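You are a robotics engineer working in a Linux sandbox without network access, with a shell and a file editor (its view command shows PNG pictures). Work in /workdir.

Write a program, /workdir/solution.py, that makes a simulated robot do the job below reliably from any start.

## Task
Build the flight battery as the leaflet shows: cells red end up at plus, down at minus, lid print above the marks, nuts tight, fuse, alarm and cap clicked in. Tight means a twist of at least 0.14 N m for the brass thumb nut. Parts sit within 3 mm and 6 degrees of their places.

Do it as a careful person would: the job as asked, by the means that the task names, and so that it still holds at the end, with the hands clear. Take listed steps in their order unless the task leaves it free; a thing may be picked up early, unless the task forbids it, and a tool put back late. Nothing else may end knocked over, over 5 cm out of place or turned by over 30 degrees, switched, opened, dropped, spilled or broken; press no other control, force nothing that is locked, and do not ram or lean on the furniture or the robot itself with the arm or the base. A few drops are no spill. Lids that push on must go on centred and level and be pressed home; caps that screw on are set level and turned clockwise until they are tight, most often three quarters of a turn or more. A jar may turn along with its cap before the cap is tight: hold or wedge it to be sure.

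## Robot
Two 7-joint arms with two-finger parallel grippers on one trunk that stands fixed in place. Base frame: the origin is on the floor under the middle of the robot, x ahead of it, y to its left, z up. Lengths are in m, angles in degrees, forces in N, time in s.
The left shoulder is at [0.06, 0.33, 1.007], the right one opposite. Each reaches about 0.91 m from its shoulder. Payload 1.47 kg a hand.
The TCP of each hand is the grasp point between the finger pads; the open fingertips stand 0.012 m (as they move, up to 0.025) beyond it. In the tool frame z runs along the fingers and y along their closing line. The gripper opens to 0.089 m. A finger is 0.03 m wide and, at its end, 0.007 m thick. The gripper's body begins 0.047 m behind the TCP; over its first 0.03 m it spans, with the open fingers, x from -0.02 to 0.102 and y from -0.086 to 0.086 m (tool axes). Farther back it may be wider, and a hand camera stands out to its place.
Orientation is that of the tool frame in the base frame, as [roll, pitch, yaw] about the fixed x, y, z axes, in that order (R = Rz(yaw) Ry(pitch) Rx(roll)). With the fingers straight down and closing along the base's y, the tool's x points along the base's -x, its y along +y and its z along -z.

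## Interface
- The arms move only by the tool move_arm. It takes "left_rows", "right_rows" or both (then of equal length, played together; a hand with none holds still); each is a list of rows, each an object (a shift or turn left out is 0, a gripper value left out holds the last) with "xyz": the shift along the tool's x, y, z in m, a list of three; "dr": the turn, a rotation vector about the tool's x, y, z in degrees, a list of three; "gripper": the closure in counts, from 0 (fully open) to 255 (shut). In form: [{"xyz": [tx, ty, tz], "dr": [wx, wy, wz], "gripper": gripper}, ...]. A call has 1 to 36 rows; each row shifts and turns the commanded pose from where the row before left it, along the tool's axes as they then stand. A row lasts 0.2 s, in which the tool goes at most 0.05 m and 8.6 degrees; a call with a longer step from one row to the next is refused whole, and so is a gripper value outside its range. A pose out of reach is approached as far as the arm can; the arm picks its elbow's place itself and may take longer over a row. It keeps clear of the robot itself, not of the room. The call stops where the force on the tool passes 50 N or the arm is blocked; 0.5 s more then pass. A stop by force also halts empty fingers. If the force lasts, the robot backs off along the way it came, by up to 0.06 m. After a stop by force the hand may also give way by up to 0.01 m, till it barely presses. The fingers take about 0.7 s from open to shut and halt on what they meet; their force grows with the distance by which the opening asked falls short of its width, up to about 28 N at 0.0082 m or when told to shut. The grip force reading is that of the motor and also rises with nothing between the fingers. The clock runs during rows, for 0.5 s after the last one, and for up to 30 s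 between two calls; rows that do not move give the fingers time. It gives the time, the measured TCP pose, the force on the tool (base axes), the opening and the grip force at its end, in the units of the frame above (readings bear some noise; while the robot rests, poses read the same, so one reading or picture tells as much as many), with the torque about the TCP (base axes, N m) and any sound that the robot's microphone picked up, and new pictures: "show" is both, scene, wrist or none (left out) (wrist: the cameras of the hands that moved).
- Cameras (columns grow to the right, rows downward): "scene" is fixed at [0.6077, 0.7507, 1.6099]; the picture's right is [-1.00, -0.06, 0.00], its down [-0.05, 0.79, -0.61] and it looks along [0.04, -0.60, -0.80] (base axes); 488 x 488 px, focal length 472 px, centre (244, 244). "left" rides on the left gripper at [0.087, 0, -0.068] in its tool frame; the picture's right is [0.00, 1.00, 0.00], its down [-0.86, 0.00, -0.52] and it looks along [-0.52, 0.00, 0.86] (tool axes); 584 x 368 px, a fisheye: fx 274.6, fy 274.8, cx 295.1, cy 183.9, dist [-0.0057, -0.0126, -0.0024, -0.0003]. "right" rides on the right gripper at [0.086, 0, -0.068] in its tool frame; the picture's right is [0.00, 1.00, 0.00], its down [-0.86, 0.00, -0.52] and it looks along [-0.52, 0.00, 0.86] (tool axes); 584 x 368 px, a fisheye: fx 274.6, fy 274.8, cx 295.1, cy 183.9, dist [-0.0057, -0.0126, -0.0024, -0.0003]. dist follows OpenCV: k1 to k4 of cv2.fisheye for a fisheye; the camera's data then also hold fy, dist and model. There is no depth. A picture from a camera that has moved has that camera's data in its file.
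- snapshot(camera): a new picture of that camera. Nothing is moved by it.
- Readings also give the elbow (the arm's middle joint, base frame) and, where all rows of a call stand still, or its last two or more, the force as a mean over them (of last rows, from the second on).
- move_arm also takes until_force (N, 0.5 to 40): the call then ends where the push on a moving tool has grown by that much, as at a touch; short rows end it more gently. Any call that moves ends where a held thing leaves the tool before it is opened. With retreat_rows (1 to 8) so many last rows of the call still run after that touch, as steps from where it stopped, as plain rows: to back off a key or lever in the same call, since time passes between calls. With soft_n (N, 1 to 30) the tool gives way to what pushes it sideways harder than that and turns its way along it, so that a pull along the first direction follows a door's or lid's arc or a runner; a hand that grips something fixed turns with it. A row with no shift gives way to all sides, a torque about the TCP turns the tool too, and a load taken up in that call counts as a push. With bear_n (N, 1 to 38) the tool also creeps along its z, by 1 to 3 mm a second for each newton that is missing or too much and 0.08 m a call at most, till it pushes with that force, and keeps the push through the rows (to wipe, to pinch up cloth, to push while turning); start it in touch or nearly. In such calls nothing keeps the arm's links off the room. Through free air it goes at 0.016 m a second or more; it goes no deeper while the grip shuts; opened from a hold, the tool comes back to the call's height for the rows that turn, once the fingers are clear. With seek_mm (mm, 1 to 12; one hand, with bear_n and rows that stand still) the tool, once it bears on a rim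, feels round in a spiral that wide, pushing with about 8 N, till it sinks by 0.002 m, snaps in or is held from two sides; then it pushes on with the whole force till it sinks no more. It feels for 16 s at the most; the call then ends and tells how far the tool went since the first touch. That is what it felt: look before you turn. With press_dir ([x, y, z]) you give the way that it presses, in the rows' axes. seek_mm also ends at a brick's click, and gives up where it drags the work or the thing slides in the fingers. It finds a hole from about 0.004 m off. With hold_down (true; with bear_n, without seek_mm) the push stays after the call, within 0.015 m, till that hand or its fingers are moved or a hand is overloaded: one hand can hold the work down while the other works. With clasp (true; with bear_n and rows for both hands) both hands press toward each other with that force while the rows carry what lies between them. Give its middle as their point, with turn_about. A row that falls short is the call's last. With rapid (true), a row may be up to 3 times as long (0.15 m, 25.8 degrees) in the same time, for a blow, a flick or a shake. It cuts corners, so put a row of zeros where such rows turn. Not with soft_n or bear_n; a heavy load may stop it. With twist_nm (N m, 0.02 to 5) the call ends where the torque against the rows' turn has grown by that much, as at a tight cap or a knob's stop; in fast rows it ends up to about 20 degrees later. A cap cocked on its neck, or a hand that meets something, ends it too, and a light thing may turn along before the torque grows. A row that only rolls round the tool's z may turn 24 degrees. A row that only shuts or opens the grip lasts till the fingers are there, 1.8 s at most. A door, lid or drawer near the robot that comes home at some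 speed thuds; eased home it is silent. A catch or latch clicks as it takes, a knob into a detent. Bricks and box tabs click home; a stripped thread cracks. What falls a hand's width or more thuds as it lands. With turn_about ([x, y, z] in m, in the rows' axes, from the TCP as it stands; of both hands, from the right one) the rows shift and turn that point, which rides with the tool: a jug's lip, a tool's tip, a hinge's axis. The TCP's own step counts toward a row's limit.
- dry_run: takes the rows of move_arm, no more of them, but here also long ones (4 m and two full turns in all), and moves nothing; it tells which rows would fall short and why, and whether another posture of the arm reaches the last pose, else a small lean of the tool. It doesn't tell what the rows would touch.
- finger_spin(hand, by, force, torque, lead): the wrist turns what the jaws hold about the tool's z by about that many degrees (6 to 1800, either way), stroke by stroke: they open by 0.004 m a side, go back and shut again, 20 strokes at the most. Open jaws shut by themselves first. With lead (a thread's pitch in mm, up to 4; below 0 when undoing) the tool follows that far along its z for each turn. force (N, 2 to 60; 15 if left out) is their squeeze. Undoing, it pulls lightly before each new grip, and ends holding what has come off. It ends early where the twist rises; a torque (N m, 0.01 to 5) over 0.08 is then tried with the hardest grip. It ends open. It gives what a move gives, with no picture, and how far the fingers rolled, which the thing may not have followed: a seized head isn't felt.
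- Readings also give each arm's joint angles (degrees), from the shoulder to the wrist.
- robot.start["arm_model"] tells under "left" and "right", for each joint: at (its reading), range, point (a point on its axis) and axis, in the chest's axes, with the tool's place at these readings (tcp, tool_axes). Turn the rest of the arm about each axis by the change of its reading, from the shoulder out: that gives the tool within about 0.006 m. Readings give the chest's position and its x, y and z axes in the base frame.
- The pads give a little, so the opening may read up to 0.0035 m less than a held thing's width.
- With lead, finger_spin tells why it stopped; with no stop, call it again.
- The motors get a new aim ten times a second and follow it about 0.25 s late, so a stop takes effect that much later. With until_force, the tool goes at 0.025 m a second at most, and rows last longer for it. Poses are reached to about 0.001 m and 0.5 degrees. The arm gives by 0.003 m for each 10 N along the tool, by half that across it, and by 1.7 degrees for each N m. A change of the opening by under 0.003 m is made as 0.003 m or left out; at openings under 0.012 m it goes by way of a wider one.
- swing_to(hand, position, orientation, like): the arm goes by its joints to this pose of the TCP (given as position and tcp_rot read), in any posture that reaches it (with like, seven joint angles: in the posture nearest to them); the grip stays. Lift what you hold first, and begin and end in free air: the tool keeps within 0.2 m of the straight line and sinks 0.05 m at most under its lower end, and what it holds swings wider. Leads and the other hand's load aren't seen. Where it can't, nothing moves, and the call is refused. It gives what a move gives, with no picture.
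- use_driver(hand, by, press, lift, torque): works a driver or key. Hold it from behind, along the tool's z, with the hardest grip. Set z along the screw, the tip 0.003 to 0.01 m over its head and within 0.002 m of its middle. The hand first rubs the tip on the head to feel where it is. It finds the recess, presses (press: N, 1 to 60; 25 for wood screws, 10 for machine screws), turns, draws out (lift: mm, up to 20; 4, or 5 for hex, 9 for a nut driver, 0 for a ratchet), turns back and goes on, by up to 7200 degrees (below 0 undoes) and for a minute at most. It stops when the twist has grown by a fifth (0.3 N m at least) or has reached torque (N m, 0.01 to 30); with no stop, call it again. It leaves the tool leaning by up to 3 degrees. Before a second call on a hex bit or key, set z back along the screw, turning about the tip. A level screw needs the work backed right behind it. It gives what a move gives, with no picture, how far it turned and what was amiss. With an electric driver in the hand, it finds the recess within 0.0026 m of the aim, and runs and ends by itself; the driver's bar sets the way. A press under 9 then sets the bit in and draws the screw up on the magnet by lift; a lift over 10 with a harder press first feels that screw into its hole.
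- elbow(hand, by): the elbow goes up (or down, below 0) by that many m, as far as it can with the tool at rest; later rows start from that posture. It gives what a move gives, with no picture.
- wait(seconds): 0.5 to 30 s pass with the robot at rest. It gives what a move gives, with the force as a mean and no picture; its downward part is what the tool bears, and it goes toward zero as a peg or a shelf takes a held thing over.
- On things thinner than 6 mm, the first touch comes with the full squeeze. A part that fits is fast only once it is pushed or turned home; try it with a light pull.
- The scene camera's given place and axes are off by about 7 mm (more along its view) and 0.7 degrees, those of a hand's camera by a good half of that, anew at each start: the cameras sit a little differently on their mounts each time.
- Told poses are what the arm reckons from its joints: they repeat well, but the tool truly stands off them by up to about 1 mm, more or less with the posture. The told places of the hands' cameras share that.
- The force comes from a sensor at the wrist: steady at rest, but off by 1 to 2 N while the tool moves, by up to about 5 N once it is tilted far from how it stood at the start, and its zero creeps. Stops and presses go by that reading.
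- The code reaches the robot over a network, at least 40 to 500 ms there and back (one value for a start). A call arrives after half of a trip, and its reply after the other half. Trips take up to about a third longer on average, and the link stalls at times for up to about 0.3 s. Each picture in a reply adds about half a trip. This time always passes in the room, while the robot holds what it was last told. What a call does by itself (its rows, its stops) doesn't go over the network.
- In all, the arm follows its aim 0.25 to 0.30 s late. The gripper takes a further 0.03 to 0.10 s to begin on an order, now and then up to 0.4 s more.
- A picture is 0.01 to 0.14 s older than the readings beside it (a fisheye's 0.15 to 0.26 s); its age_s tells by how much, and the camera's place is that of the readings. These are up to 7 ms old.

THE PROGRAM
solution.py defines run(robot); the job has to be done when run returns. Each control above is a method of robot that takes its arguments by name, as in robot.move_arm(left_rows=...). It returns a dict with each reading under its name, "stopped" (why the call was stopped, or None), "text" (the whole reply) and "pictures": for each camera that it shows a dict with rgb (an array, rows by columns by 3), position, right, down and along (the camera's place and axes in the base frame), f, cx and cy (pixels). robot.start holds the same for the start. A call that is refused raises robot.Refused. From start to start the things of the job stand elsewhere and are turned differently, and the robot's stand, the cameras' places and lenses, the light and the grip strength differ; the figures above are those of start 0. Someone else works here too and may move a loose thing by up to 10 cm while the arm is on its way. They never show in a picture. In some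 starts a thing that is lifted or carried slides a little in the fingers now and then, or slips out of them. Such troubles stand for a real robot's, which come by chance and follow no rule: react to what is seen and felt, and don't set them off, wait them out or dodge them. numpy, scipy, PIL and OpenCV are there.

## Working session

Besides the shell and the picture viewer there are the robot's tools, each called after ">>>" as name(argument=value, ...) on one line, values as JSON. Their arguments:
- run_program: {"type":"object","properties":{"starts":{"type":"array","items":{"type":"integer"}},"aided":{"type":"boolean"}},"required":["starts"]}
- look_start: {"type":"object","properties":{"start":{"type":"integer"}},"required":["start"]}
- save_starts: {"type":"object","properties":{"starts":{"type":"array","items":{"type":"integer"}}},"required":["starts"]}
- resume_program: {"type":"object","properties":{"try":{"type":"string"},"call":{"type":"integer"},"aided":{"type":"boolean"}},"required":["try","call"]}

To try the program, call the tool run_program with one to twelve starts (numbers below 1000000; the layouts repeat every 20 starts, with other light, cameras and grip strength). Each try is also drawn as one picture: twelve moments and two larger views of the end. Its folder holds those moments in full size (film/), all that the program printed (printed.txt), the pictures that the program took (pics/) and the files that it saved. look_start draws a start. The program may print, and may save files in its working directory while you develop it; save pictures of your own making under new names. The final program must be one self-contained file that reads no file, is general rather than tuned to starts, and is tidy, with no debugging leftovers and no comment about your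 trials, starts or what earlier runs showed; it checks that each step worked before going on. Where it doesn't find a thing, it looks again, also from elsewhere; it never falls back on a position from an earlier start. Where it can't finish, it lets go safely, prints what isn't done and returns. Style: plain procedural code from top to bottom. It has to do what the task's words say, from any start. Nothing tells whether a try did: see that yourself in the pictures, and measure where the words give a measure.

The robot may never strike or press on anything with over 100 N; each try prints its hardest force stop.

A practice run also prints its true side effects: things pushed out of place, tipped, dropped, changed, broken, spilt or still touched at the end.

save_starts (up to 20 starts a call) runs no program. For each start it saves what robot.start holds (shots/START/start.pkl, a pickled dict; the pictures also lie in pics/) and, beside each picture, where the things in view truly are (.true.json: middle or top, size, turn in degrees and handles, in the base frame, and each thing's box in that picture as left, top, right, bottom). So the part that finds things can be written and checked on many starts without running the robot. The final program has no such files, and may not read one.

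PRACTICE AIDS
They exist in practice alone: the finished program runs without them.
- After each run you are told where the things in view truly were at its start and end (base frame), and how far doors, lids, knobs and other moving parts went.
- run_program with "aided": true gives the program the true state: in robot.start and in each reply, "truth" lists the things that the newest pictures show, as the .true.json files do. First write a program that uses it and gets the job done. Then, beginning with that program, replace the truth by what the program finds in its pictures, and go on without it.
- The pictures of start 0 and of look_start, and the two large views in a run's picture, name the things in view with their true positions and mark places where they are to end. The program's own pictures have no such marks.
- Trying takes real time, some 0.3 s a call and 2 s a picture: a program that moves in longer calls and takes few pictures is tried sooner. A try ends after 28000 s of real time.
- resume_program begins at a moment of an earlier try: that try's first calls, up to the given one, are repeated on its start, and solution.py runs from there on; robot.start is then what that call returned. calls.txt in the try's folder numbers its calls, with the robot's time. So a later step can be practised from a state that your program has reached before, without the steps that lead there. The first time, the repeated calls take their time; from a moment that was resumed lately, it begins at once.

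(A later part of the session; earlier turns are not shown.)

```bash
cd /workdir/dev; cat src/c_vision.py
```

```text
# ---------------------------------------------------------------- pictures

# Against the table's grey: log red/green, log blue/green, their spreads, least and most brightness.
COLOURS = {
    "table": (0.0, 0.0, 0.04, 0.05, 0.76, 1.15), "wood": (0.21, -0.36, 0.04, 0.08, 0.65, 1.55),
    "orange": (0.5, -0.53, 0.09, 0.14, 0.4, 1.8), "red": (1.0, -0.1, 0.2, 0.12, 0.65, 1.7),
    "brass": (0.26, -0.88, 0.06, 0.17, 0.55, 1.3), "yellow": (0.26, -1.08, 0.05, 0.2, 1.15, 2.0),
    "lime": (0.02, -0.56, 0.05, 0.13, 0.6, 1.8), "green": (-0.6, -0.58, 0.15, 0.11, 0.5, 1.4),
    "blue": (-0.4, 0.35, 0.17, 0.11, 0.45, 1.5), "slate": (0.0, 0.02, 0.05, 0.06, 0.25, 0.68),
    "black": (0.0, -0.01, 0.06, 0.08, 0.0, 0.45), "steel": (0.0, 0.0, 0.06, 0.07, 1.12, 2.0),
    "white": (0.04, -0.06, 0.06, 0.07, 1.1, 2.2),
}
NAMES = list(COLOURS)
WORTH = 120  # edge points err alike, so a body counts for no more than this many in one picture
NARROW_REACHES, WIDE_REACHES = (4, 3, 2, 2, 1.5), (10, 6, 3, 2, 2, 1.5)  # pixels searched for an edge, step by step
LEVEL_DOUBT = spread((8, 8, 0.3), (0.2, 0.2, 4))  # of a thing that stands level, as first found
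CROSS = cv2.getStructuringElement(cv2.MORPH_CROSS, (3, 3))


def project(view, points):
    """Pixels of points given in the camera's frame."""
    x, y, z = points[..., 0], points[..., 1], points[..., 2]
    fx, fy, cx, cy, *dist = view["lens"]
    off = np.sqrt(x * x + y * y) + 1e-9
    angle = np.arctan2(off, z)
    square = angle * angle
    scale = angle / off * (1 + square * (dist[0] + square * (dist[1] + square * (dist[2] + square * dist[3]))))
    return np.stack([cx + fx * x * scale, cy + fy * y * scale], -1).astype(points.dtype)


def pixels_of(view, points):
    return project(view, carry(inverse(view["camera"]), points))


def in_picture(view, pixels, border=4):
    limit = np.array(view["rgb"].shape[1::-1]) - 1 - border
    return (((pixels > border) & (pixels < limit)).all(-1)
            & (np.linalg.norm(pixels - view["lens"][2:4], axis=-1) < view["lens"][0] - border))


def sample(image, pixels, how=cv2.INTER_LINEAR):
    return cv2.remap(image, np.asarray(pixels, np.float32), None, how)


@lru_cache(maxsize=None)
def coarse_rays(lens, size):
    """The rays of a picture at half its size, in the camera's frame."""
    rows, columns = np.mgrid[0.5:size[0]:2, 0.5:size[1]:2]
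    x, y = (columns - lens[2]) / lens[0], (rows - lens[3]) / lens[1]
    angle = off = np.hypot(x, y) + 1e-9
    for _ in range(8):
        angle = off / np.polyval([*lens[:3:-1], 1], angle ** 2)
    return np.dstack([x / off * np.sin(angle), y / off * np.sin(angle), np.cos(angle)]).astype(np.float32)


def hand_thing(hand):
    return {"kind": "hand", "shape": hand_shape(round(readings[hand + "_gripper_width"] / MM)), "pose": tool(hand)}


def tool(hand):
    rotation = Rotation.from_euler("xyz", readings[hand + "_tcp_rot"], degrees=True).as_matrix()
    return frame(readings[hand + "_position"], rotation)


def view_from(hand, picture):
    axes = Rotation.from_matrix(np.transpose([picture["right"], picture["down"], picture["along"]])).as_matrix()
    own = hand_thing(hand)
    own["shape"] = {**own["shape"], "blocks": own["shape"]["blocks"][:-4]}
    return {"rgb": np.asarray(picture["rgb"]), "hands": [own, hand_thing(OTHER[hand])], "hand": hand,
            "width": readings[hand + "_gripper_width"],
            "lens": tuple(map(float, (picture["f"], picture["fy"], picture["cx"], picture["cy"], *picture["dist"]))),
            "camera": frame(picture["position"], axes) @ mounts.get(hand, np.eye(4))}


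def table_grey(view):
    """The colour of the bare table, from the plain pixels whose rays end on it."""
    rays = coarse_rays(view["lens"], view["rgb"].shape[:2]) @ view["camera"][:3, :3].T
    spots = view["camera"][:3, 3] + rays * (TABLE - view["camera"][2, 3]) / np.minimum(rays[..., 2:], -1e-3)
    rgb = view["rgb"][::2, ::2].astype(np.float32)
    plain = (np.abs(spots[..., :2] - (0.7, 0)) < (0.2, 0.6)).all(-1) & (np.ptp(rgb, axis=2) < 0.25 * rgb.max(2))
    plain &= rgb[..., 1] > 0.6 * np.percentile(rgb[..., 1], 70)
    if plain.mean() > 0.08:
        whites[view["hand"]] = np.median(rgb[plain], axis=0)
    return whites.get(view["hand"], np.full(3, 110, np.float32))


def likeness(view):
    """For each colour, how like it each pixel is, from 0 to 255."""
    if "likeness" not in view:
        rgb = cv2.GaussianBlur(view["rgb"].astype(np.float32), (0, 0), 0.6) / table_grey(view)
        red, green, blue = np.log(np.moveaxis(rgb, 2, 0) + 0.1)
        light = np.log(rgb.max(2) + 0.01)
        layers = []
        for warm, cool, warm_spread, cool_spread, least, most in COLOURS.values():
            beyond = np.clip(light, float(np.log(least + 0.01)), float(np.log(most))) - light
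            square = ((red - green - warm) / warm_spread) ** 2 + ((blue - green - cool) / cool_spread) ** 2
            layers.append((255 / (1 + (square + (beyond / 0.06) ** 2) / 8) ** 4).astype(np.uint8))
        view["likeness"] = np.array(layers)
    return view["likeness"]


def paint(view, thing):
    """Adds a thing to what a picture is expected to show."""
    eye, shape = inverse(thing["pose"]) @ view["camera"], thing["shape"]
    points = carry(inverse(eye), shape["edges"][0])
    pixels = project(view, points[points[:, 2] > 0]) / 2
    if len(pixels):
        (left, top), (right, bottom) = np.maximum([pixels.min(0) - 2, pixels.max(0) + 3], 0).astype(int)
        rays, label, depth = (image[top:bottom, left:right] for image in (
            coarse_rays(view["lens"], view["rgb"].shape[:2]), view["label"], view["depth"]))
        far, found = (a.reshape(depth.shape) for a in
                      cast(shape["blocks"], eye[:3, 3], rays.reshape(-1, 3) @ eye[:3, :3].T))
        nearer = far < depth
        depth[nearer] = (far + 0.02 * (found == 0) * (thing["kind"] in BOARDS))[nearer]
        label[nearer] = np.array([NAMES.index(b["colour"]) if b["colour"] != "hole" else 0
                                  for b in shape["blocks"]])[found[nearer]]


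def expect(views, known):
    """Sets what the pictures should show with only the known things there."""
    for view in views:
        inside = in_picture(view, project(view, coarse_rays(view["lens"], view["rgb"].shape[:2])))
        view["label"], view["depth"] = np.zeros(inside.shape, np.uint8), np.float32(2) * inside
        for thing in known + view["hands"]:
            paint(view, thing)


def evidence(view, colours):
    """How much better each colour explains the pixels than the known things do, and those things' distances."""
    like = likeness(view)
    label, depth = (cv2.resize(view[name], like.shape[:0:-1], interpolation=cv2.INTER_NEAREST)
                    for name in ("label", "depth"))
    known = np.maximum(np.take_along_axis(like, label[None], 0)[0], like[0]).astype(np.float32)
    gains = []
    for colour in colours:
        own, rival = like[NAMES.index(colour)], known if colour == "wood" else np.maximum(known, like[1]) + 3
        gain = (own - rival) / (own + rival + 5)
        # Blur takes about a pixel off each coloured patch.
        gains.append(gain if colour in ("slate", "black", "wood") else cv2.dilate(gain, CROSS))
    return gains, depth


# ---------------------------------------------------------------- finding parts by their colours

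def blocked(eye, points, others, slack=MM):
    """Which points the other things hide from the eye."""
    rays, far = unit(points - eye), np.linalg.norm(points - eye, axis=1)
    hidden = np.zeros(len(points), bool)
    for other in others:
        offset, back = middle_of(other) - eye, inverse(other["pose"])
        near = np.linalg.norm(offset - rays * np.clip(rays @ offset, 0, far)[:, None], axis=1)
        near = near < other["shape"]["radius"]
        if near.any():
            depth = cast(other["shape"]["blocks"], carry(back, eye), rays[near] @ back[:3, :3].T)[0]
            hidden[near] |= depth < far[near] - slack
    return hidden


def likely_spots(kind, views, count, near, within):
    """The places over the table where a kind's colour shows unexplained in most pictures."""
    shape = shape_of(kind)
    colour = KEY_COLOURS.get(kind, shape["blocks"][0]["colour"])
    step = 4 * MM
    plan = np.moveaxis(np.mgrid[0.486:0.96:step, -0.66:0.66:step], 0, -1).astype(np.float32)
    heights = {"cell": (13, 40), "panel": (6, 52)}.get(kind, (20,) if stands_level(kind) else (5, 10, 15))
    shelves = (28, 62, 84, 102, 116) if pack_parts() else ()  # heights at which a part may lie on the pack
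    points = np.stack([np.insert(plan, 2, TABLE + height * MM, axis=2) for height in heights + shelves])
    allowed = np.linalg.norm(points[..., :2] - near[:2], axis=-1) < within
    allowed[len(heights):] &= over_pack(points[len(heights):])
    total, seen = np.zeros((2,) + points.shape[:-1], np.float32)
    for view in views:
        (gain,), depth = evidence(view, [colour])
        for layer, spots in enumerate(carry(inverse(view["camera"]).astype(np.float32), points)):
            pixels = project(view, spots)
            visible = sample(depth, pixels, cv2.INTER_NEAREST) > np.linalg.norm(spots, axis=-1)
            total[layer] += sample(gain, pixels) * visible
            seen[layer] += visible
    blur = np.clip(0.3 * shape["radius"] / step, 1, 14) if kind != "cell" else 1.5
    strength = np.maximum(total / (seen + 0.5), 0)
    strength = ndimage.gaussian_filter(strength, (0, blur, blur)) * allowed
    peaks = np.argwhere((strength == ndimage.maximum_filter(strength, (3, 5, 5))) & (strength > 0.1 * strength.max()))
    return [points[tuple(peak)] for peak in sorted(peaks, key=lambda peak: -strength[tuple(peak)])[:count]]


def views_of(views, spot, radius):
    """The nearest few pictures that show a place."""
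    usable = [view for view in views if in_picture(view, pixels_of(view, spot), -radius / 2 / MM)]
    return sorted(usable, key=lambda view: np.linalg.norm(view["camera"][:3, 3] - spot))[:4]


def scorer(shape, usable, spot):
    """A function that gives, for poses near the spot, the picture area explained and the area shown."""
    colours, starts = np.unique(shape["colours"], return_index=True)
    layers = [evidence(view, colours) for view in usable]

    def score(poses):
        explained, shown = np.zeros((2, len(poses)))
        for view, (gains, depth) in zip(usable, layers):
            seen = (inverse(view["camera"]) @ poses).astype(np.float32)
            points = shape["points"] @ seen[:, :3, :3].transpose(0, 2, 1) + seen[:, None, :3, 3]
            middles = seen[:, :3, :3] @ shape["middle"] + seen[:, :3, 3]
            sights = (-np.einsum("nij,ni->nj", seen[:, :3, :3], middles) @ SIGHTS.T).argmax(1)
            pixels, far = project(view, points), np.sqrt(np.einsum("...i,...i", points, points))
            areas = shape["areas"][sights] * (sample(depth, pixels, cv2.INTER_NEAREST) > far - 2 * MM)
            areas *= (float(np.linalg.norm(view["camera"][:3, 3] - spot)) / far) ** 2
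            for gain, first, last in zip(gains, starts, [*starts[1:], None]):
                explained += (sample(gain, pixels[:, first:last]) * areas[:, first:last]).sum(1)
            shown += areas.sum(1)
        return explained / max(len(usable), 1), shown / max(len(usable), 1)
    return score


def height_of(shape, poses):
    """How far each pose holds a body above the table and the boards; below 0 where it sinks in."""
    points = shape["corners"] @ poses[..., :3, :3].swapaxes(-1, -2) + poses[..., None, :3, 3]
    heights = points[..., 2] - TABLE
    for board in things:
        if board["kind"] in BOARDS and board["shape"] is not shape:
            plate = distance_to(board["shape"]["blocks"][0], carry(inverse(board["pose"]), points))
            heights = np.minimum(heights, plate)
    return heights.min(-1)


def climb(shape, merit, poses, steps, free=(1, 1, 1, 1, 1, 1)):
    """Improves each pose by trial steps along and about its axes; gives the poses best first."""
    levers = np.sqrt((shape["half"] ** 2).sum() - shape["half"] ** 2)
    moves = np.diag(np.r_[1, 1, 1, 1.3 / levers])[np.array(free, bool)]
    pivot, rows = frame(shape["middle"]), np.arange(len(poses))
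    merits = merit(poses)
    for step in steps:
        trials = poses[:, None] @ (pivot @ twisted(np.r_[moves, -moves] * step) @ inverse(pivot))
        found = merit(trials.reshape(-1, 4, 4)).reshape(len(poses), -1)
        ahead, behind = np.hsplit(found, 2)
        bend = np.maximum(2 * merits[:, None] - ahead - behind, 1e-6)
        joint = poses @ pivot @ twisted(np.clip((ahead - behind) / 2 / bend, -1, 1) @ moves * step) @ inverse(pivot)
        trials = np.concatenate([trials, joint[:, None], poses[:, None]], 1)
        found = np.c_[found, merit(joint), merits]
        poses, merits = trials[rows, found.argmax(1)], found.max(1)
    return poses[np.argsort(-merits)]


def ways_up(kind):
    """Directions in a part's frame that may point up as it lies."""
    if stands_level(kind):
        return [Z]
    if kind in ("cell", "nut"):
        return [turn(Y, angle) @ Z for angle in range(0, 181, 30)]
    ups = [up for up in product((-1, 0, 1), repeat=3) if any(up) and (up[1], up[0]) >= (0, 0)]
    if kind in ("lid", "grid", "panel"):
        return [np.array(up, float) for up in (*ups, (0, -1, 0)) if np.abs(up).sum() == 1 and not up[0]]
    return unit(np.array(ups, float))


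def sameness(kind, one, other):
    """How far apart two poses of a part are, in m, where turns that leave it as it looks don't count."""
    shape = shape_of(kind)
    axes = [Z] if kind in ("cell", "nut") else [X, Y] if kind == "panel" else [X, Z]
    cosines = [(one[:3, :3] @ axis) @ (other[:3, :3] @ axis) for axis in axes]
    cosines = [c if axis is Z or stands_level(kind) or kind == "lid" else abs(c) for c, axis in zip(cosines, axes)]
    apart = np.linalg.norm(carry(one, shape["middle"]) - carry(other, shape["middle"]))
    return apart + np.arccos(np.clip(min(cosines), -1, 1)) * shape["radius"]


def distinct(kind, poses, count):
    kept = []
    for pose in poses:
        if len(kept) < count and all(sameness(kind, pose, other) > 5 * MM for other in kept):
            kept.append(pose)
    return np.array(kept)


def flipped(shape, pose, axis, degrees):
    return pose @ frame(shape["middle"], turn(axis, degrees)) @ frame(-shape["middle"])


def settled(shape, pose):
    """The pose turned into its nearest rest and let down onto what is under it."""
    up = pose[:3, :3] @ shape["rests"][(shape["rests"] @ pose[2, :3]).argmax()]
    middle = frame(carry(pose, shape["middle"]))
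    pose = shifted(middle @ frame(rotation=turn_onto(up, Z)) @ inverse(middle) @ pose, 0.01 * Z)
    for _ in range(8):
        pose = shifted(pose, -height_of(shape, pose) * Z)
    return pose


def overlap(thing):
    """The share of a thing's surface that lies well inside the known things."""
    skin = carry(thing["pose"], thing["shape"]["skin"])
    inside = np.zeros(len(skin), bool)
    for other in things:
        points, blocks = carry(inverse(other["pose"]), skin), other["shape"]["blocks"]
        if np.linalg.norm(middle_of(other) - middle_of(thing)) < other["shape"]["radius"] + thing["shape"]["radius"]:
            inside |= (block_at(blocks, points[:, None] + 2 * MM * AXES) >= 0).all(1)
    return inside.mean()


def thing_near(kind, views, spot, guesses=()):
    """The resting thing near the spot that explains the pictures' colours and edges best."""
    shape = shape_of(kind)
    views = views_of(views, spot, shape["radius"])
    score = scorer(shape, views, spot)
    planar, long = stands_level(kind), shape["radius"] > 0.06
    free = (1, 1, 0, 0, 0, 1) if planar else (1, 1, 1, 1, 1, kind not in ("cell", "nut"))

    def merit(poses):
        height = 0 if planar else height_of(shape, poses) / MM
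        return score(poses)[0] - 0.03 * np.maximum(-height - 1, 0) - 0.025 * np.clip(height - 1.5, 0, 8)

    seeds = []
    for up in ways_up(kind):
        poses = np.array([frame(spot, turn(Z, yaw) @ turn_onto(up, Z)) for yaw in range(0, 360, 12)])
        poses = poses @ frame(-shape["middle"])
        sink = carry(poses[0], shape["edges"][0])[:, 2].min() - TABLE - (0 if planar else 4 * MM)
        poses[:, 2, 3] -= min(sink, 0) if over_pack(spot) else sink
        merits = merit(poses)
        peaks = np.flatnonzero((merits >= np.roll(merits, 1)) & (merits >= np.roll(merits, -1)))
        seeds += list(poses[peaks[np.argsort(-merits[peaks])[:4 if planar else 2]]])
    step = np.clip(0.15 * shape["radius"], 2.5 * MM, 12 * MM)
    poses = distinct(kind, climb(shape, merit, np.array(seeds), step * np.array([1, 1, 0.7]), free), 7)
    poses = climb(shape, merit, poses, np.geomspace(0.7 * step, 1.2 * MM, 6), free)
    if long:
        variants = [poses[0] @ frame(X * shift * MM) for shift in (-50, -25, 25, 50)]
    else:
        variants = [flipped(shape, poses[0], *way) for way in ((Z, 180), (X, 180), (Y, 90), (Y, -90))]
    poses = climb(shape, merit, np.r_[poses, variants], np.array([3, 2, 1.5, 1, 0.7, 0.5]) * MM, free)
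    poses = distinct(kind, poses, 3 if planar else 6)
    doubt = LEVEL_DOUBT if planar else spread(3, 8)
    reaches = (12, 9, 6, 4, 3, 2) if long else (4, 3, 2, 1.5)

    def sharpened(pose):
        thing = new_thing(kind, pose)
        (good, count), = measure([[thing]], views, [doubt], reaches=reaches)
        (explained,), (shown,) = score(thing["pose"][None])
        upright = thing["pose"][2, 2] > 0.96
        return {**thing, "match": explained / (shown + 0.05), "fit": good / (count + 10), "edges": count,
                "merit": merit(thing["pose"][None])[0] + 0.1 * upright - 3 * overlap(thing)}

    merits = merit(poses)
    if long and not planar:
        guesses = [*guesses, settled(shape, poses[0])]
    elif kind == "nut":  # its outline tells little of how it lies
        ways = [turn(Z, yaw) @ turn(Y, tilt) for yaw, tilt in ((0, 0), (0, 180), *product(range(0, 360, 20), [90]))]
        rests = [settled(shape, frame(carry(poses[0], shape["middle"]) - way @ shape["middle"], way)) for way in ways]
        guesses = [*guesses, *climb(shape, merit, np.array(rests), np.array([2, 1, 0.5]) * MM, (1, 1, 1, 0, 0, 0))]
    found = [sharpened(pose) for pose in [*poses[merits >= merits[0] - 0.25], *guesses]]
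    if kind in (*BOARDS, "lid"):
        found += [sharpened(flipped(shape, thing["pose"], Z, 180)) for thing in found[:2]]
    most = max(thing["edges"] for thing in found) + 10
    for thing in found:
        thing["merit"] += (2 * thing["fit"] - 0.8) * thing["edges"] / most
    return max(found, key=lambda thing: thing["merit"])


def search(kind, views, near, within, rivals=()):
    """The best unexplained thing of a kind that the pictures show within a distance of a place, or else the best
    of its rivals. None if none is credible."""
    found = list(rivals)
    for spot in likely_spots(kind, views, 3 if shape_of(kind)["radius"] > 0.06 else 8, near, within):
        found.append(thing_near(kind, views, spot))
        if found[-1]["match"] > 0.55 and found[-1]["fit"] > 0.7:
            return found[-1]
    credible = [thing for thing in found if thing["fit"] > 0.25 and thing["match"] > 0.3 * (1 - thing["fit"])]
    return max(credible, key=lambda thing: thing["merit"], default=None)


def white_border(views, length):
    """The pose of a straight border of that length, roughly along y, beyond which the table's plane looks white.
    None if there is none."""
    xs, ys, steps, found = np.arange(0.78, 1.08, 2 * MM), np.arange(-0.5, 0.5, 4 * MM), 0, []
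    for view in views:
        pixels = pixels_of(view, np.concatenate(np.meshgrid(xs, ys, TABLE, indexing="ij"), 2))
        light = np.maximum(sample((view["rgb"] / table_grey(view)).min(2), pixels), 1.05)
        clear = in_picture(view, pixels)
        steps += np.clip(light[2:] - light[:-2], -0.15, 0.15) * (clear[2:] & clear[:-2])
    rows, columns = np.indices((len(xs) - 2, len(ys)))
    for slope in np.arange(-0.45, 0.451, 0.005) if views else ():
        sheared = sample(steps, np.dstack([columns, rows + slope * ys / (2 * MM)]))
        means = ndimage.uniform_filter1d(sheared, round(length / np.hypot(1, slope) / (4 * MM)), mode="constant")
        row, column = np.unravel_index(means.argmax(), means.shape)
        found.append((means.max(), xs[row + 1] + slope * ys[column], ys[column], -np.arctan(slope) / DEGREE))
    strength, x, y, heading = max(found, default=(0, 0, 0, 0))
    return frame((x, y, TABLE), turn(Z, heading)) if strength > 0.1 else None


# ---------------------------------------------------------------- measuring by edges

def edge_lines(view, camera, points, tangents):
    """For edge points in the base frame: their pixels, the picture's directions across them, and how many
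    pixels they go that way as they move along each axis."""
    back = inverse(camera)
    pixels = project(view, carry(back, points))
    slopes = np.stack([project(view, carry(back, points + 1e-5 * axis)) - pixels for axis in (X, Y, Z)], -1) / 1e-5
    across = unit(np.einsum("nij,nj->ni", slopes, tangents))[:, ::-1] * (-1, 1)
    return pixels, across, np.einsum("ni,nij->nj", across, slopes)


def rises(view, pixels, across, steps):
    """How the colour changes at steps across each edge point."""
    line = pixels[:, None] + across[:, None] * np.r_[steps[0] - 0.5, steps, steps[-1] + 0.5][:, None]
    corner = np.clip(line.min((0, 1)) - 5, 0, np.array(view["rgb"].shape[1::-1]) - 8).astype(int)
    right, bottom = np.maximum(line.max((0, 1)) + 6, corner + 8).astype(int)
    image = cv2.GaussianBlur(view["rgb"][corner[1]:bottom, corner[0]:right].astype(np.float32), (0, 0), 0.6)
    along = across[:, None, ::-1] * (1, -1)
    profile = sum(sample(image, line - corner + side * along, cv2.INTER_CUBIC) for side in (-0.7, 0.7)) / 2
    return profile[:, 2:] - profile[:, :-2]


def likely_offsets(view, thing, eye, points, lines, reach, ways):
    """The edge points' offsets under the one shift of a thing that puts its colours on the right sides of them.
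    The ways are the three directions of that shift, each as long as it is free."""
    pixels, across, slopes = lines
    steps, back, blocks = np.arange(-reach - 4, reach + 4.1, 0.5), inverse(thing["pose"]), thing["shape"]["blocks"]
    names = np.array([-1 if b["colour"] in ("hole", "steel") else NAMES.index(b["colour"]) for b in blocks] + [-1])
    sides = [names[cast(blocks, carry(back, eye), unit(points + side * unit(slopes) - eye) @ back[:3, :3].T)[1]]
             for side in (-0.6 * MM, 0.6 * MM)]
    votes = 0.06 * np.sqrt(np.minimum(np.linalg.norm(rises(view, pixels, across, steps), axis=2), 60))
    for sign, colours in zip((-1, 1), sides):
        for colour in set(colours[(sides[0] != sides[1]) & (colours >= 0)]):
            rows = (colours == colour) & (sides[0] != sides[1])
            like = sample(likeness(view)[colour], pixels[rows, None] + across[rows, None] * steps[:, None])
            like = np.minimum(like / 80, 1)
            votes[rows] += sign * ndimage.correlate1d(like, np.sign(np.arange(-8, 9)) / 8, mode="nearest")
    shifts = np.mgrid[-7:8, -7:8, -7:8].reshape(3, -1) / 7
    shifts = shifts[:, np.linalg.norm(shifts, axis=0) <= 1]
    offsets = np.clip(slopes @ ways @ shifts * reach / np.median(np.linalg.norm(slopes, axis=1)), -reach - 4, reach + 4)
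    met = np.take_along_axis(votes, np.round(2 * (offsets - steps[0])).astype(int), 1).mean(0)
    return offsets[:, (met - 0.04 * (shifts ** 2).sum(0)).argmax()]


def edge_offsets(view, lines, reach, likely=0, outward=None):
    """How many pixels across each edge point the picture's edge lies, and the weight of that. With outward,
    only steps from dark to light that way count."""
    pixels, across, slopes = lines
    pixels, steps = pixels + across * np.reshape(likely, (-1, 1)), np.arange(-reach - 0.5, reach + 0.6, 0.5)
    rise = rises(view, pixels, across, steps)
    if outward is None:
        rise = np.linalg.norm(rise, axis=2)
    else:
        rise = np.maximum(rise.sum(2) * np.sign((slopes * outward).sum(1))[:, None], 0)
    before, at, after, steps = rise[:, :-2], rise[:, 1:-1], rise[:, 2:], steps[1:-1]
    merit = np.sqrt(at) * (at >= before) * (at >= after) * np.exp(-(steps / reach) ** 2)
    peak = np.arange(len(pixels)), merit.argmax(1)
    offsets = steps[peak[1]] + ((before - after) / 4 / np.minimum(before - 2 * at + after, -1e-6))[peak]
    weights = np.clip((at[peak] - 3) / 15, 0, 1) * (merit[peak] > 0) * in_picture(view, pixels, reach + 3)
    return likely + offsets, weights / (1 + (4 * offsets / reach) ** 2) * (2 / reach) ** 2


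def twist_terms(pose, points, slopes):
    """The slopes with a twist of the pose that carries the points."""
    local = slopes @ pose[:3, :3]
    return np.c_[local, np.cross(carry(inverse(pose), points), local)]


def visible_edges(thing, eye, others):
    points, tangents = outline_samples(thing["shape"], carry(inverse(thing["pose"]), eye))
    points, tangents = carry(thing["pose"], points), tangents @ thing["pose"][:3, :3].T
    keep = ~blocked(eye, points, [thing]) & (np.abs((unit(points - eye) * tangents).sum(1)) < 0.95)
    points, tangents = points[keep], tangents[keep]
    aside = unit(np.cross(tangents, points - eye)) * 0.8 * MM
    keep = ~blocked(eye, np.r_[points + aside, points - aside], others, 3 * MM).reshape(2, -1).any(0)
    return points[keep], tangents[keep]


def measure(groups, views, doubts, view_doubts=None, reaches=NARROW_REACHES, axes=None):
    """Fits rigid groups of things to the pictures' edges, each camera being free to shift a little. A doubt is a
    group's spread along and about the given axes, else the base's. The first thing of a group counts most;
    for each of those it gives how many edge points fit, and of how many."""
    axes = axes or [np.eye(3)] * len(groups)
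    origins = [frame(middle_of(group[0]), rotation) for group, rotation in zip(groups, axes)]
    members = [(i, thing, inverse(origins[i]) @ thing["pose"]) for i, group in enumerate(groups) for thing in group]
    origins += [view["camera"] for view in views]
    stiffness = np.concatenate([*doubts, *(view_doubts or [spread(0.4, 0.1)] * len(views))]) ** -2.0
    twists = np.zeros((len(origins), 6))
    for reach in reaches:
        poses = origins @ twisted(twists)
        matrix, pull = np.diag(stiffness), -stiffness * twists.ravel()
        fits = np.zeros((len(groups), 2))
        for (i, thing, _), (j, view) in product(members, enumerate(views, len(groups))):
            first, eye = thing is groups[i][0], poses[j][:3, 3]
            if reach > 4 and not first:
                continue
            points, tangents = visible_edges(thing, eye, all_but(thing) + view["hands"])
            inside = in_picture(view, project(view, carry(inverse(poses[j]), points)), 6)
            points, tangents = points[inside], tangents[inside]
            if len(points):
                lines = edge_lines(view, poses[j], points, tangents)
                ways = origins[i][:3, :3] * doubts[i][:3] / doubts[i][:3].max()
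                likely = likely_offsets(view, thing, eye, points, lines, reach, ways) if reach > 4 else 0
                offsets, weights = edge_offsets(view, lines, min(reach, 4), likely)
                fits[i] += np.multiply(first, (((weights > 0.05) & (np.abs(offsets) < 0.8)).sum(), len(points)))
                weights = weights * WORTH / (WORTH + len(points)) * (1 if first else 0.3)
                terms = np.c_[twist_terms(poses[i], points, lines[2]), -twist_terms(poses[j], points, lines[2])]
                columns = np.r_[6 * i:6 * i + 6, 6 * j:6 * j + 6]
                matrix[np.ix_(columns, columns)] += terms.T @ (terms * weights[:, None])
                pull[columns] += terms.T @ (weights * offsets)
        twists += np.linalg.solve(matrix, pull).reshape(-1, 6)
        for i, thing, offset in members:
            thing["pose"] = origins[i] @ twisted(twists[i]) @ offset
    for view, twist in zip(views, twists[len(groups):]):
        view["refined"] = view["camera"] @ twisted(twist)
    return fits


def calibrate(hand, views):
    """Finds how a camera sits on its mount from the outline of its own fingers at several openings."""
    stiffness, twist = spread(3.5, 0.25) ** -2.0, np.zeros(6)
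    for reach in (28, 20, 14, 10, 6, 4, 3, 2, 2, 1.5, 1.5):
        matrix, pull, fits = np.diag(stiffness), -stiffness * twist, []
        for view in views:
            blocks, pose = finger_blocks(view["width"]), view["hands"][0]["pose"]
            camera = view["camera"] @ twisted(twist)
            points, tangents = edge_samples(blocks, MM)
            eye = carry(inverse(pose), camera[:3, 3])
            aside = unit(np.cross(tangents, points - eye)) * 0.5 * MM
            one, other = (cast(blocks, eye, unit(points + side * aside - eye))[1] >= 0 for side in (-1, 1))
            keep = (one != other) & (points[:, 2] > tip_at(view["width"]) - 24 * MM)
            outward = (aside * np.where(one, 1, -1)[:, None])[keep] @ pose[:3, :3].T
            points, tangents = carry(pose, points[keep]), tangents[keep] @ pose[:3, :3].T
            lines = edge_lines(view, camera, points, tangents)
            offsets, weights = edge_offsets(view, lines, reach, outward=outward)
            terms = -twist_terms(camera, points, lines[2])
            matrix += terms.T @ (terms * weights[:, None])
            pull += terms.T @ (weights * offsets)
            fits += list((weights > 0.05) & (np.abs(offsets) < 0.8))
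        twist += np.linalg.solve(matrix, pull)
    if np.mean(fits) > 0.6:
        mounts[hand] = twisted(twist)
    return hand in mounts
```

```bash
cd /workdir/dev; cat src/f_handling.py
```

```text
# ---------------------------------------------------------------- taking stock

STOCK = {"tray": 1, "rack": 1, "base": 1, "lid": 1, "panel": 2, "cell": 6, "grid": 1,
         "fuse": 1, "cap": 1, "link": 3, "nut": 2, "alarm": 1}
OPEN = 0.0888
HELD_DOUBT = spread((1.5, 0.25, 1.5), (0.5, 3, 0.7))  # in the tool's axes: a held thing slides and turns along the pads
PACK_DOUBT = spread((2, 2, 0.7), (0.1, 0.1, 1))
VIEW_DOUBTS = [spread(0.15, 0.05), spread(1.5, 0.3)]  # of the working hand's camera and of the other one


def of_kind(kind):
    return [thing for thing in things if thing["kind"] == kind]


def from_above(hand, x, y, height, heading=0):
    """The tool pose whose camera looks straight down on a place on the hand's own side."""
    return aimed(pointing(-heading * side_of(hand), 31), np.array([x, y * side_of(hand), TABLE]), height)


def open_freely(robot, hand, width):
    """Sets an empty hand's opening, farther off if there is no room for that where it is."""
    if hand_room(width, tool(hand), obstacles(hand)) < 3 * MM:
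        park(robot, hand)
    set_opening(robot, hand, width)


def calibrate_camera(robot, hand):
    for x, y in ((0.55, 0.55), (0.75, 0.55), (0.55, 0.2), (0.65, 0.4)):
        if travel(robot, hand, from_above(hand, x, y, 0.35)):
            views = []
            for width in (0.012, 0.044, OPEN):
                set_opening(robot, hand, width)
                views += pictures(robot, hand)
            if calibrate(hand, views):
                return True
    return False


def look_over_table(robot, aside):
    views = []
    for hand in (hand for hand in HANDS if hand not in holding):
        park(robot, OTHER[hand])
        open_freely(robot, hand, OPEN)
        for x, y, heading in ((0.6, 0.42, 0), (0.82, 0.38, 0), (0.79, 0.12, 15), (0.58, 0.12, 15)):
            poses = [from_above(hand, x - aside, y + aside, height, heading) for height in (0.29, 0.34)]
            if any(travel(robot, hand, pose) for pose in poses):
                views += pictures(robot, hand)
        park(robot, hand)
    return views


def reaches_for(thing):
    return NARROW_REACHES if is_small(thing) else WIDE_REACHES


def is_there(group, views, doubt, least=0.55):
    """Whether the pictures show a group of things about where it should be; it is measured on the way."""
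    before = [thing["pose"] for thing in group]
    views = views_of(views, middle_of(group[0]), group[0]["shape"]["radius"])
    (good, count), = measure([group], views, [doubt], [spread(1, 0.3)] * len(views), reaches_for(group[0]))
    there = good > least * (count + 10)
    for thing, pose in zip(group, before):
        thing["pose"] = thing["pose"] if there else pose
    return there


def host_of(place):
    return next(thing for thing in of_kind(place["host"]) if "fitted" in thing)


def place_pack(pose):
    """Puts the base level on the table at a pose, and all fitted parts on their seats."""
    base, = of_kind("base")
    base["pose"] = frame((*pose[:2, 3], TABLE), turn_onto(pose[:3, 2], Z) @ pose[:3, :3])
    for kind in ("grid", "lid", None):
        for thing in things:
            if thing.get("fitted") and kind in (thing["kind"], None):
                thing["pose"] = host_of(thing["fitted"])["pose"] @ thing["fitted"]["pose"]


def pack_with(host=None):
    """The fitted parts that show where the pack is, with this one or else the top one first."""
    place_pack(of_kind("base")[0]["pose"])
    parts = [thing for kind in ("lid", "grid", "base") for thing in of_kind(kind) if "fitted" in thing]
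    return sorted(parts, key=lambda thing: thing is not host)


def find_pack(views):
    """Finds the pack as far as it is built, after it may have been pushed aside."""
    if is_there(pack_with(), views, PACK_DOUBT):
        return
    parts, before = pack_parts(), of_kind("base")[0]["pose"]
    kind = f"pack of {len(parts)}"
    BLOCKS[kind] = [{**block, "mid": carry(inverse(before) @ part["pose"], block["mid"])}
                    for part in sorted(parts, key=lambda part: list(BLOCKS).index(part["kind"]))
                    for block in part["shape"]["blocks"]]
    things[:] = all_but(*parts)
    expect(views, things)
    found = search(kind, views, before[:3, 3], 0.2)
    things.extend(parts)
    pose = require(found, "the pack is not to be seen")["pose"]
    place_pack(pose @ frame(rotation=turn(Z, 180 * (pose[:3, 0] @ before[:3, 0] < 0))))


def find_leaflet(views):
    """Adds the leaflet, which leans at the back of the table, to what the hands keep off."""
    if not of_kind("leaflet") and (foot := white_border(views, 0.424)) is not None:
        things.append(new_thing("leaflet", foot @ frame(rotation=turn(Y, 30))))


def take_stock(robot, aside):
    """Looks over the whole table, and finds all that is not where it was or has not been found yet."""
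    views = look_over_table(robot, aside)
    find_leaflet(views)
    things[:] = [thing for thing in things if "fitted" in thing or thing["kind"] == "leaflet"
                 or is_there([thing], views, PACK_DOUBT if stands_level(thing["kind"]) else spread(1, 1))]
    if pack_parts():
        find_pack(views)
    expect(views, things)
    for kind, count in STOCK.items():
        side = {"tray": -1, "rack": 1}.get(kind, 0)
        near, within = np.array([0.7, 0.35 * side]), 0.33 if side else 1
        while len(of_kind(kind)) < count and (thing := search(kind, views, near, within)):
            things.append(thing)
            for view in views:
                paint(view, thing)
    boards = [thing for thing in things if thing["kind"] in BOARDS]
    measure([[board] for board in boards], views, [LEVEL_DOUBT] * len(boards), reaches=(6, 4, 3, 2))
    for thing in boards + all_but(*boards, *pack_parts(), *of_kind("leaflet")):
        ground(thing)


def close_views(robot, thing, count):
    """Pictures of a thing from nearby and from different sides."""
    spot, views = middle_of(thing), []
    marks = carry(thing["pose"], thing["shape"]["skin"])
    marks = marks[marks[:, 2] > spot[2]]
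    marks = marks[::max(len(marks) // 30, 1)]

    def wish(sights):
        earlier = [unit(view["camera"][:3, 3] - spot) for view in views]
        edge_on = np.maximum(0.45 - np.abs(sights @ thing["pose"][:3, 1]), 0) * (thing["kind"] == "panel")
        return (4 * np.abs(sights[:, 2] - 0.7) + 12 * edge_on
                + sum(4 * np.maximum(sights @ sight - 0.4, 0) for sight in earlier))

    for hand in sorted(HANDS, key=lambda hand: np.linalg.norm(shoulder(hand) - spot)):
        if len(views) < count and hand not in holding:
            park(robot, OTHER[hand])
            open_freely(robot, hand, OPEN)
            while len(views) < count and take_viewpoint(robot, hand, viewpoints(
                    hand, spot, 0.135 + 0.45 * thing["shape"]["radius"], wish, marks, all_but(thing))):
                views += pictures(robot, hand)
    return views


def ground(thing):
    """Takes a thing that seems to be nearly at rest on the table or a board to be quite so. One that has
    nothing to lean on may seem further off."""
    shape, pose = thing["shape"], thing["pose"]
    flat = settled(shape, pose)
    tilt, sink = angle_between(flat[2, :3], pose[2, :3]) * DEGREE, carry(flat, shape["middle"])[2] - middle_of(thing)[2]
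    props = cloud_of(all_but(thing))
    alone = gap(shape, pose, props[props[:, 2] > carry(pose, shape["corners"])[:, 2].min() + 4 * MM]) > 4 * MM
    off = max(tilt / (5 * DEGREE), tilt * shape["radius"] / (3 * MM), abs(sink) / (3 * MM))
    standing_plate = thing["kind"] == "panel" and abs(flat[2, 1]) < 0.9
    hangs_in_holder = thing["kind"] in SOCKETS and flat[2, 2] > 0.9
    if off < (2 if alone else 1) and not hangs_in_holder:
        thing["pose"] = shifted(pose, sink * Z) if standing_plate else flat
    else:
        thing["pose"] = shifted(pose, np.clip(-height_of(shape, pose), 0, 2 * MM) * Z)


def inspect(robot, thing):
    """Finds a loose thing's pose from nearby, also if it has been shifted. Gives the pictures."""
    kind = thing["kind"]
    for _ in range(3):
        views, spot = close_views(robot, thing, 2 if kind in ("cell", "panel") else 3), middle_of(thing)
        require(views, f"no camera gets near the {kind}")
        things[:] = all_but(thing)
        expect(views, things)
        found = thing_near(kind, views, spot, [thing["pose"]])
        if found["match"] < 0.4 or found["fit"] < 0.55:
            found = require(search(kind, views, spot, 0.14, [found]), f"the {kind} is not where it was")
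        thing["pose"] = found["pose"]
        things.append(thing)
        ground(thing)
        if np.linalg.norm(middle_of(thing) - spot) < 0.03:
            return views
    raise Setback(f"the {kind} does not stay put")


# ---------------------------------------------------------------- taking and setting down

def feel_way(robot, hand, goal, force=5):
    """Moves to a pose, slowly at the end, until it is there or something is felt. Gives the distance left."""
    way = goal[:3, 3] - tool(hand)[:3, 3]
    if np.linalg.norm(way) < 9 * MM or not move(robot, hand, shifted(goal, -6 * MM * unit(way)), pace=3 * MM,
                                                until_force=force):
        move(robot, hand, goal, pace=1 * MM, until_force=force)
    return (goal[:3, 3] - tool(hand)[:3, 3]) @ unit(way)


def commanded(hand):
    return aims.get(hand, tool(hand))


def rise(robot, hand, height):
    """Draws open fingers up and off what is between them."""
    pose = commanded(hand)
    move(robot, hand, shifted(pose, height * way_out(pose)), pace=0.01)


def tilt_in(robot, hand, stand):
    """Gets the fingers round a plate that is as wide as they open: one goes down beside it and pushes it square,
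    then the other is rolled down and pressed past its far edge."""
    tip = frame((0, OPEN / 2, tip_at(OPEN)))

    def rolled(aside, depth, angle):
        return stand @ tip @ frame((0, aside * MM, depth), turn(X, angle)) @ inverse(tip)

    move(robot, hand, rolled(4, -0.02, 5), pace=0.01)
    depth = 2 * MM - feel_way(robot, hand, rolled(4, 2 * MM, 5), 2.5)
    move(robot, hand, *[rolled(-3 - k / 4, depth, 5 - k) for k in range(6)], pace=MM)
    move(robot, hand, rolled(-9, depth + 3 * MM, 0), rolled(-9, depth, 0), pace=0.5 * MM, until_force=20)


def hover(robot, hand, stand, opening):
    """Brings the hand to just over a stand, wide open if there is room for that. Gives whether it got there."""
    for width, height in product((OPEN, opening), (0.05, 0.08)):
        pose = shifted(stand, height * way_out(stand))
        if hand_room(width, pose, obstacles(hand)) > 3 * MM:
            open_freely(robot, hand, width)
            if travel(robot, hand, pose):
                return True
    return False


def grasp(robot, thing, plan, views):
    """Takes hold of a thing as planned, after a last look from just above it. Gives the upward force that the
    empty hand read there."""
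    hand, grip, kind = plan["hand"], plan["grip"], thing["kind"]
    shunned.append(plan)
    sounds.clear()
    park(robot, OTHER[hand])
    require(hover(robot, hand, thing["pose"] @ plan["pick"], plan["opening"]), f"there is no clear way to the {kind}")
    last, expected = pictures(robot, hand), thing["pose"]
    (good, count), = measure([[thing]], last, [spread(2, 2)], reaches=reaches_for(thing))
    thing["pose"] = expected
    require(good >= 0.45 * count, f"the {kind} is not where it was")
    measure([[thing]], last + views, [spread(3, 4)], [spread(0.15, 0.05)] + [spread(0.8, 0.3)] * len(views))
    ground(thing)
    stand = thing["pose"] @ plan["pick"]
    set_opening(robot, hand, plan["opening"])
    move(robot, hand, shifted(stand, 0.04 * way_out(stand)))
    unloaded = readings[hand + "_contact_force"][2]
    if grip["width"] > OPEN:
        tilt_in(robot, hand, stand)
    left = 0 if grip["width"] > OPEN else feel_way(robot, hand, stand)
    if left < 2.5 * MM:
        if left > 0.7 * MM:
            rise(robot, hand, 0.7 * MM)
        set_opening(robot, hand, squeeze_of(grip))
    least = max(squeeze_of(grip) + 1.5 * MM, grip["width"] - 4 * MM)
    if left >= 2.5 * MM or not least < readings[hand + "_gripper_width"] < grip["width"] + 5 * MM:
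        let_go(robot, hand, plan["opening"])
        raise Setback(f"the fingers did not close on the {kind}")
    off = twist_between(tool(hand), stand)[:3] * (1, 0, 1)
    holding[hand] = {"thing": thing, "grip": grip, "pose": frame(off) @ inverse(grip["pose"])}
    return unloaded


def pick(robot, thing, plan, views):
    """Takes a thing and lifts it. One that is too heavy for what it is has its holder in tow, and is put back."""
    hand, unloaded = plan["hand"], grasp(robot, thing, plan, views)
    thing["origin"], stand = tool(hand) @ holding[hand]["pose"], commanded(hand)
    if (move(robot, hand, shifted(stand, 0.016 * Z), pace=4 * MM)
            or thing["kind"] != "base" and readings[hand + "_contact_force"][2] < unloaded - 3
            or move(robot, hand, raised(hand, commanded(hand), 0.025), pace=0.01)):
        move(robot, hand, stand, pace=3 * MM)
        let_go(robot, hand, plan["opening"])
        raise Setback(f"the {thing['kind']} is stuck")


def let_go(robot, hand, opening):
    holding.pop(hand, None)
    set_opening(robot, hand, opening)
    rise(robot, hand, 0.045)


def tool_for(hand, goal):
    """The tool pose that has the held thing at a goal."""
    return goal @ inverse(holding[hand]["pose"])


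def follow_slide(hand, views):
    """Finds by its colours how the held thing has slid and turned between the pads."""
    thing, pads = holding[hand]["thing"], tool(hand) @ frame(0.015 * Z)
    expect(views, all_but(thing))
    score, steps = scorer(thing["shape"], views, middle_of(thing)), np.arange(-3, 4)
    for shift, angle in ((4 * MM, 12 * DEGREE), (2 * MM, 4 * DEGREE), (1 * MM, 1.5 * DEGREE)):
        slides = twisted(np.array([(x * shift, 0, z * shift, 0, a * angle, 0) for x, z, a in product(steps, repeat=3)]))
        poses = pads @ slides @ inverse(pads) @ thing["pose"]
        thing["pose"] = poses[score(poses)[0].argmax()]


def centred(pose, grip):
    """The nearest pose in the tool frame that has the grip's pinch square and midway between the pads."""
    axis = pose[:3, :3] @ grip["axis"]
    rotation = turn_onto(axis, np.sign(axis[1]) * Y) @ pose[:3, :3]
    return frame(carry(pose, grip["spot"]) * (1, 0, 1) - rotation @ grip["spot"], rotation)


def measure_held(hand, views, others=(), doubts=()):
    """Measures the held thing in the fingers, and other groups with it. Gives the share of each that fits."""
    thing, results = holding[hand]["thing"], []
    thing["pose"] = tool(hand) @ centred(holding[hand]["pose"], holding[hand]["grip"])
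    before = [other["pose"] for other in things]
    for slid in (False, True):
        if slid:
            set_poses(before)
            follow_slide(hand, views)
        fits = measure([[thing], *others], views, [HELD_DOUBT, *doubts], VIEW_DOUBTS[:len(views)], WIDE_REACHES,
                       [tool(hand)[:3, :3]] + [np.eye(3)] * len(others))
        results.append((fits[:, 0] / (fits[:, 1] + 5), [other["pose"] for other in things]))
        if results[0][0][0] > 0.72 and apart(thing["pose"], tool(hand) @ holding[hand]["pose"]) < 2 * MM:
            break
    shares, poses = max(results, key=lambda result: result[0][0])
    set_poses(poses if shares[0] > 0.3 else before)
    holding[hand]["pose"] = inverse(tool(hand)) @ thing["pose"]
    return shares


def set_poses(poses):
    for thing, pose in zip(things, poses):
        thing["pose"] = pose


def set_down(robot, hand, goal, release):
    """Carries the held thing to a goal on the table and leaves it there."""
    require(any(travel(robot, hand, shifted(tool_for(hand, goal), height * Z)) for height in (0.04, 0.08)),
            "there is no clear way to set a part down")
    measure_held(hand, pictures(robot, hand))
    stand = tool_for(hand, goal)
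    stand = shifted(stand, max(MM - height_of(hand_shape(round(release / MM)), stand), -0.5 * MM) * Z)
    move(robot, hand, shifted(stand, 0.035 * Z))
    feel_way(robot, hand, stand, 4)
    let_go(robot, hand, release)


def transfer(robot, thing, views, plan):
    """Takes a thing and sets it down as planned."""
    pick(robot, thing, require(plan, f"no grip on the {thing['kind']} is within reach"), views)
    set_down(robot, plan["hand"], plan["goal"], plan["release"])
    shunned.pop()


def hand_over(robot, thing, views, first, second, meeting):
    """Lifts a thing with one hand and passes it to the other."""
    hand = first["hand"]
    pick(robot, thing, first, views)
    require(travel(robot, hand, tool_for(hand, meeting)), f"there is no clear way to pass the {thing['kind']} on")
    measure_held(hand, pictures(robot, hand))
    grasp(robot, thing, second, [])
    let_go(robot, hand, first["opening"])
    park(robot, hand)


def free_shift(thing, cloud, cost_of):
    """The cheapest shift over the table on which a thing meets nothing."""
    margin = min(gap(thing["shape"], thing["pose"], cloud), 0.01) - MM
    shifts = [x * X + y * Y for x, y in product(np.arange(-17, 18) * 8 * MM, repeat=2)
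              if x > min(FRONT + 0.03 - middle_of(thing)[0], -MM)]
    return next(shift for shift in sorted(shifts, key=cost_of) if all(
        gap(thing["shape"], shifted(thing["pose"], shift * k / 8), cloud) > margin for k in range(8, 0, -1)))


def slide(robot, thing, riders, cost_of, angle=0):
    """Takes hold of a thing and slides it, with what it bears, by the cheapest shift that is free, and turns it
    by an angle. Gives whether it could."""
    shift = free_shift(thing, cloud_of(all_but(thing, *riders)), cost_of)
    goal = shifted(flipped(thing["shape"], thing["pose"], Z, angle), shift)
    change = goal @ inverse(thing["pose"])
    plan = (shift.any() or angle) and plan_transfer(thing, goal[None], np.zeros(1), riders=riders)
    if plan:
        grasp(robot, thing, plan, [])
        hand, before = plan["hand"], thing["pose"]
        move(robot, hand, change @ commanded(hand), pace=5 * MM, until_force=15)
        for rider in riders:
            rider["pose"] = thing["pose"] @ inverse(before) @ rider["pose"]
        let_go(robot, hand, plan["release"])
    return bool(plan)


def make_room(robot, thing):
    """Slides the pack away from a part that has fallen beside it. Gives whether it did."""
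    (base,), skin = of_kind("base"), cloud_of([thing])

    def cost_of(shift):
        pose = shifted(base["pose"], shift)
        astray = np.maximum(np.abs(pose[:2, 3] - (0.6, 0)) - (0.055, 0.1), 0).sum()
        return 0.3 * np.linalg.norm(shift) + 5 * astray - gap(base["shape"], pose, skin, 0.1)

    beside = gap(base["shape"], base["pose"], skin, 0.1) < 0.06 and skin[:, 2].min() < TABLE + 0.012
    return beside and slide(robot, base, [part for part in pack_parts() if part is not base], cost_of)


def beyond_reach(spot):
    """How much too far out a place lies for an upright hand."""
    return max(min(np.linalg.norm((spot - shoulder(hand))[:2]) for hand in HANDS) - 0.68, 0)


def fingertip_on(spot, rotation):
    """The pose in which the shut fingers touch a spot with their lowest part."""
    corners = np.array(list(product((-15, 15), (-7, 7), [tip_at(0) / MM - 1]))) * MM
    weights = np.exp(-(corners @ rotation[2]) / (2 * MM))
    return frame(spot, rotation) @ frame(-weights @ corners / weights.sum())


def drag(robot, thing):
    """Draws a fallen part with shut fingertips to where a hand has more room to take it."""
    cloud, spot = cloud_of(all_but(thing)), middle_of(thing)
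    tall, low = cloud[cloud[:, 2] > TABLE + 0.03][::5, :2], cloud[cloud[:, 2] > spot[2]][::5]
    shift = free_shift(thing, cloud, lambda shift: (
        abs(np.linalg.norm(shift) - 0.03) + 5 * (beyond_reach(spot + shift) + max(0.57 - spot[0] - shift[0], 0))
        - 4 * min(np.linalg.norm(tall - (spot + shift)[:2], axis=1).min(), 0.12)
        - 4 * gap(thing["shape"], shifted(thing["pose"], shift), low, 0.025)))
    require(shift.any(), f"there is no room to draw the {thing['kind']} along")
    top = spot + (0.2 - cast(thing["shape"]["blocks"], carry(inverse(thing["pose"]), spot + 0.2 * Z),
                             -thing["pose"][2:3, :3])[0].clip(0, 0.2)) * Z
    stands = np.array([fingertip_on(top, pointing(heading, lean, roll)) for heading, lean, roll in
                       product(range(-180, 180, 20), (5, 20, 35, 50, 65), range(-180, 180, 30))])
    costs = {hand: effort(hand, frame(2 * MM * Z) @ stands, 0, shift + 0.04 * Z) for hand in HANDS}
    options = [(cost, hand, stand) for hand in HANDS for cost, stand in zip(costs[hand], stands) if cost < np.inf]
    for _, hand, stand in sorted(options, key=lambda option: option[0]):
        if all(gap(hand_shape(0), shifted(stand, share * shift), cloud) > 2 * MM for share in (0, 0.5, 1)):
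            park(robot, OTHER[hand])
            if readings[hand + "_gripper_width"] > 2 * MM:
                set_opening(robot, hand, 0)
            if travel(robot, hand, shifted(stand, 0.04 * Z)):
                move(robot, hand, shifted(stand, 0.012 * Z), pace=0.01)
                move(robot, hand, shifted(stand, -8 * MM * Z), pace=1.5 * MM, until_force=3)
                down = (-tool(hand)[2, :3]).tolist()
                move(robot, hand, shifted(tool(hand), shift), pace=4 * MM, bear_n=5, press_dir=down)
                thing["pose"] = shifted(thing["pose"], shift)
                return rise(robot, hand, 0.04)
    raise Setback(f"no hand gets at the {thing['kind']}")


def put_away(robot, hand):
    """Lifts the held thing clear and sets it down on a free place. A long part may go back where it was."""
    thing, grip, cloud = holding[hand]["thing"], holding[hand]["grip"], obstacles(hand)
    stands = [shifted(commanded(hand), height * Z) for height in (0, 0.03, 0.06, 0.09, 0.12)]
    move(robot, hand, next((stand for stand in stands if room_at(hand, stand, cloud) > 0.015), stands[-1]), pace=5 * MM)
    park(robot, OTHER[hand])
    measure_held(hand, pictures(robot, hand))
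    goals, costs = staging_choices(thing, thing.get("up", Z), middle_of(thing))
    if not is_small(thing) and "origin" in thing:
        was_up = settled(thing["shape"], thing["origin"])[2, :3]
        as_it_lay, more_costs = staging_choices(thing, was_up, middle_of(thing))
        goals = np.r_[goals, as_it_lay, [thing["origin"]]]
        costs = np.r_[costs, more_costs + 10, 0 if thing["kind"] == "panel" else 10]
    stands = tool_for(hand, goals)
    _, best, release = best_stand(hand, grip, stands, goals, cloud_of(all_but(thing)),
                                  costs + effort(hand, stands, grip["width"]), 40)
    require(best is not None, f"the {thing['kind']} cannot be set down")
    set_down(robot, hand, goals[best], release)
```

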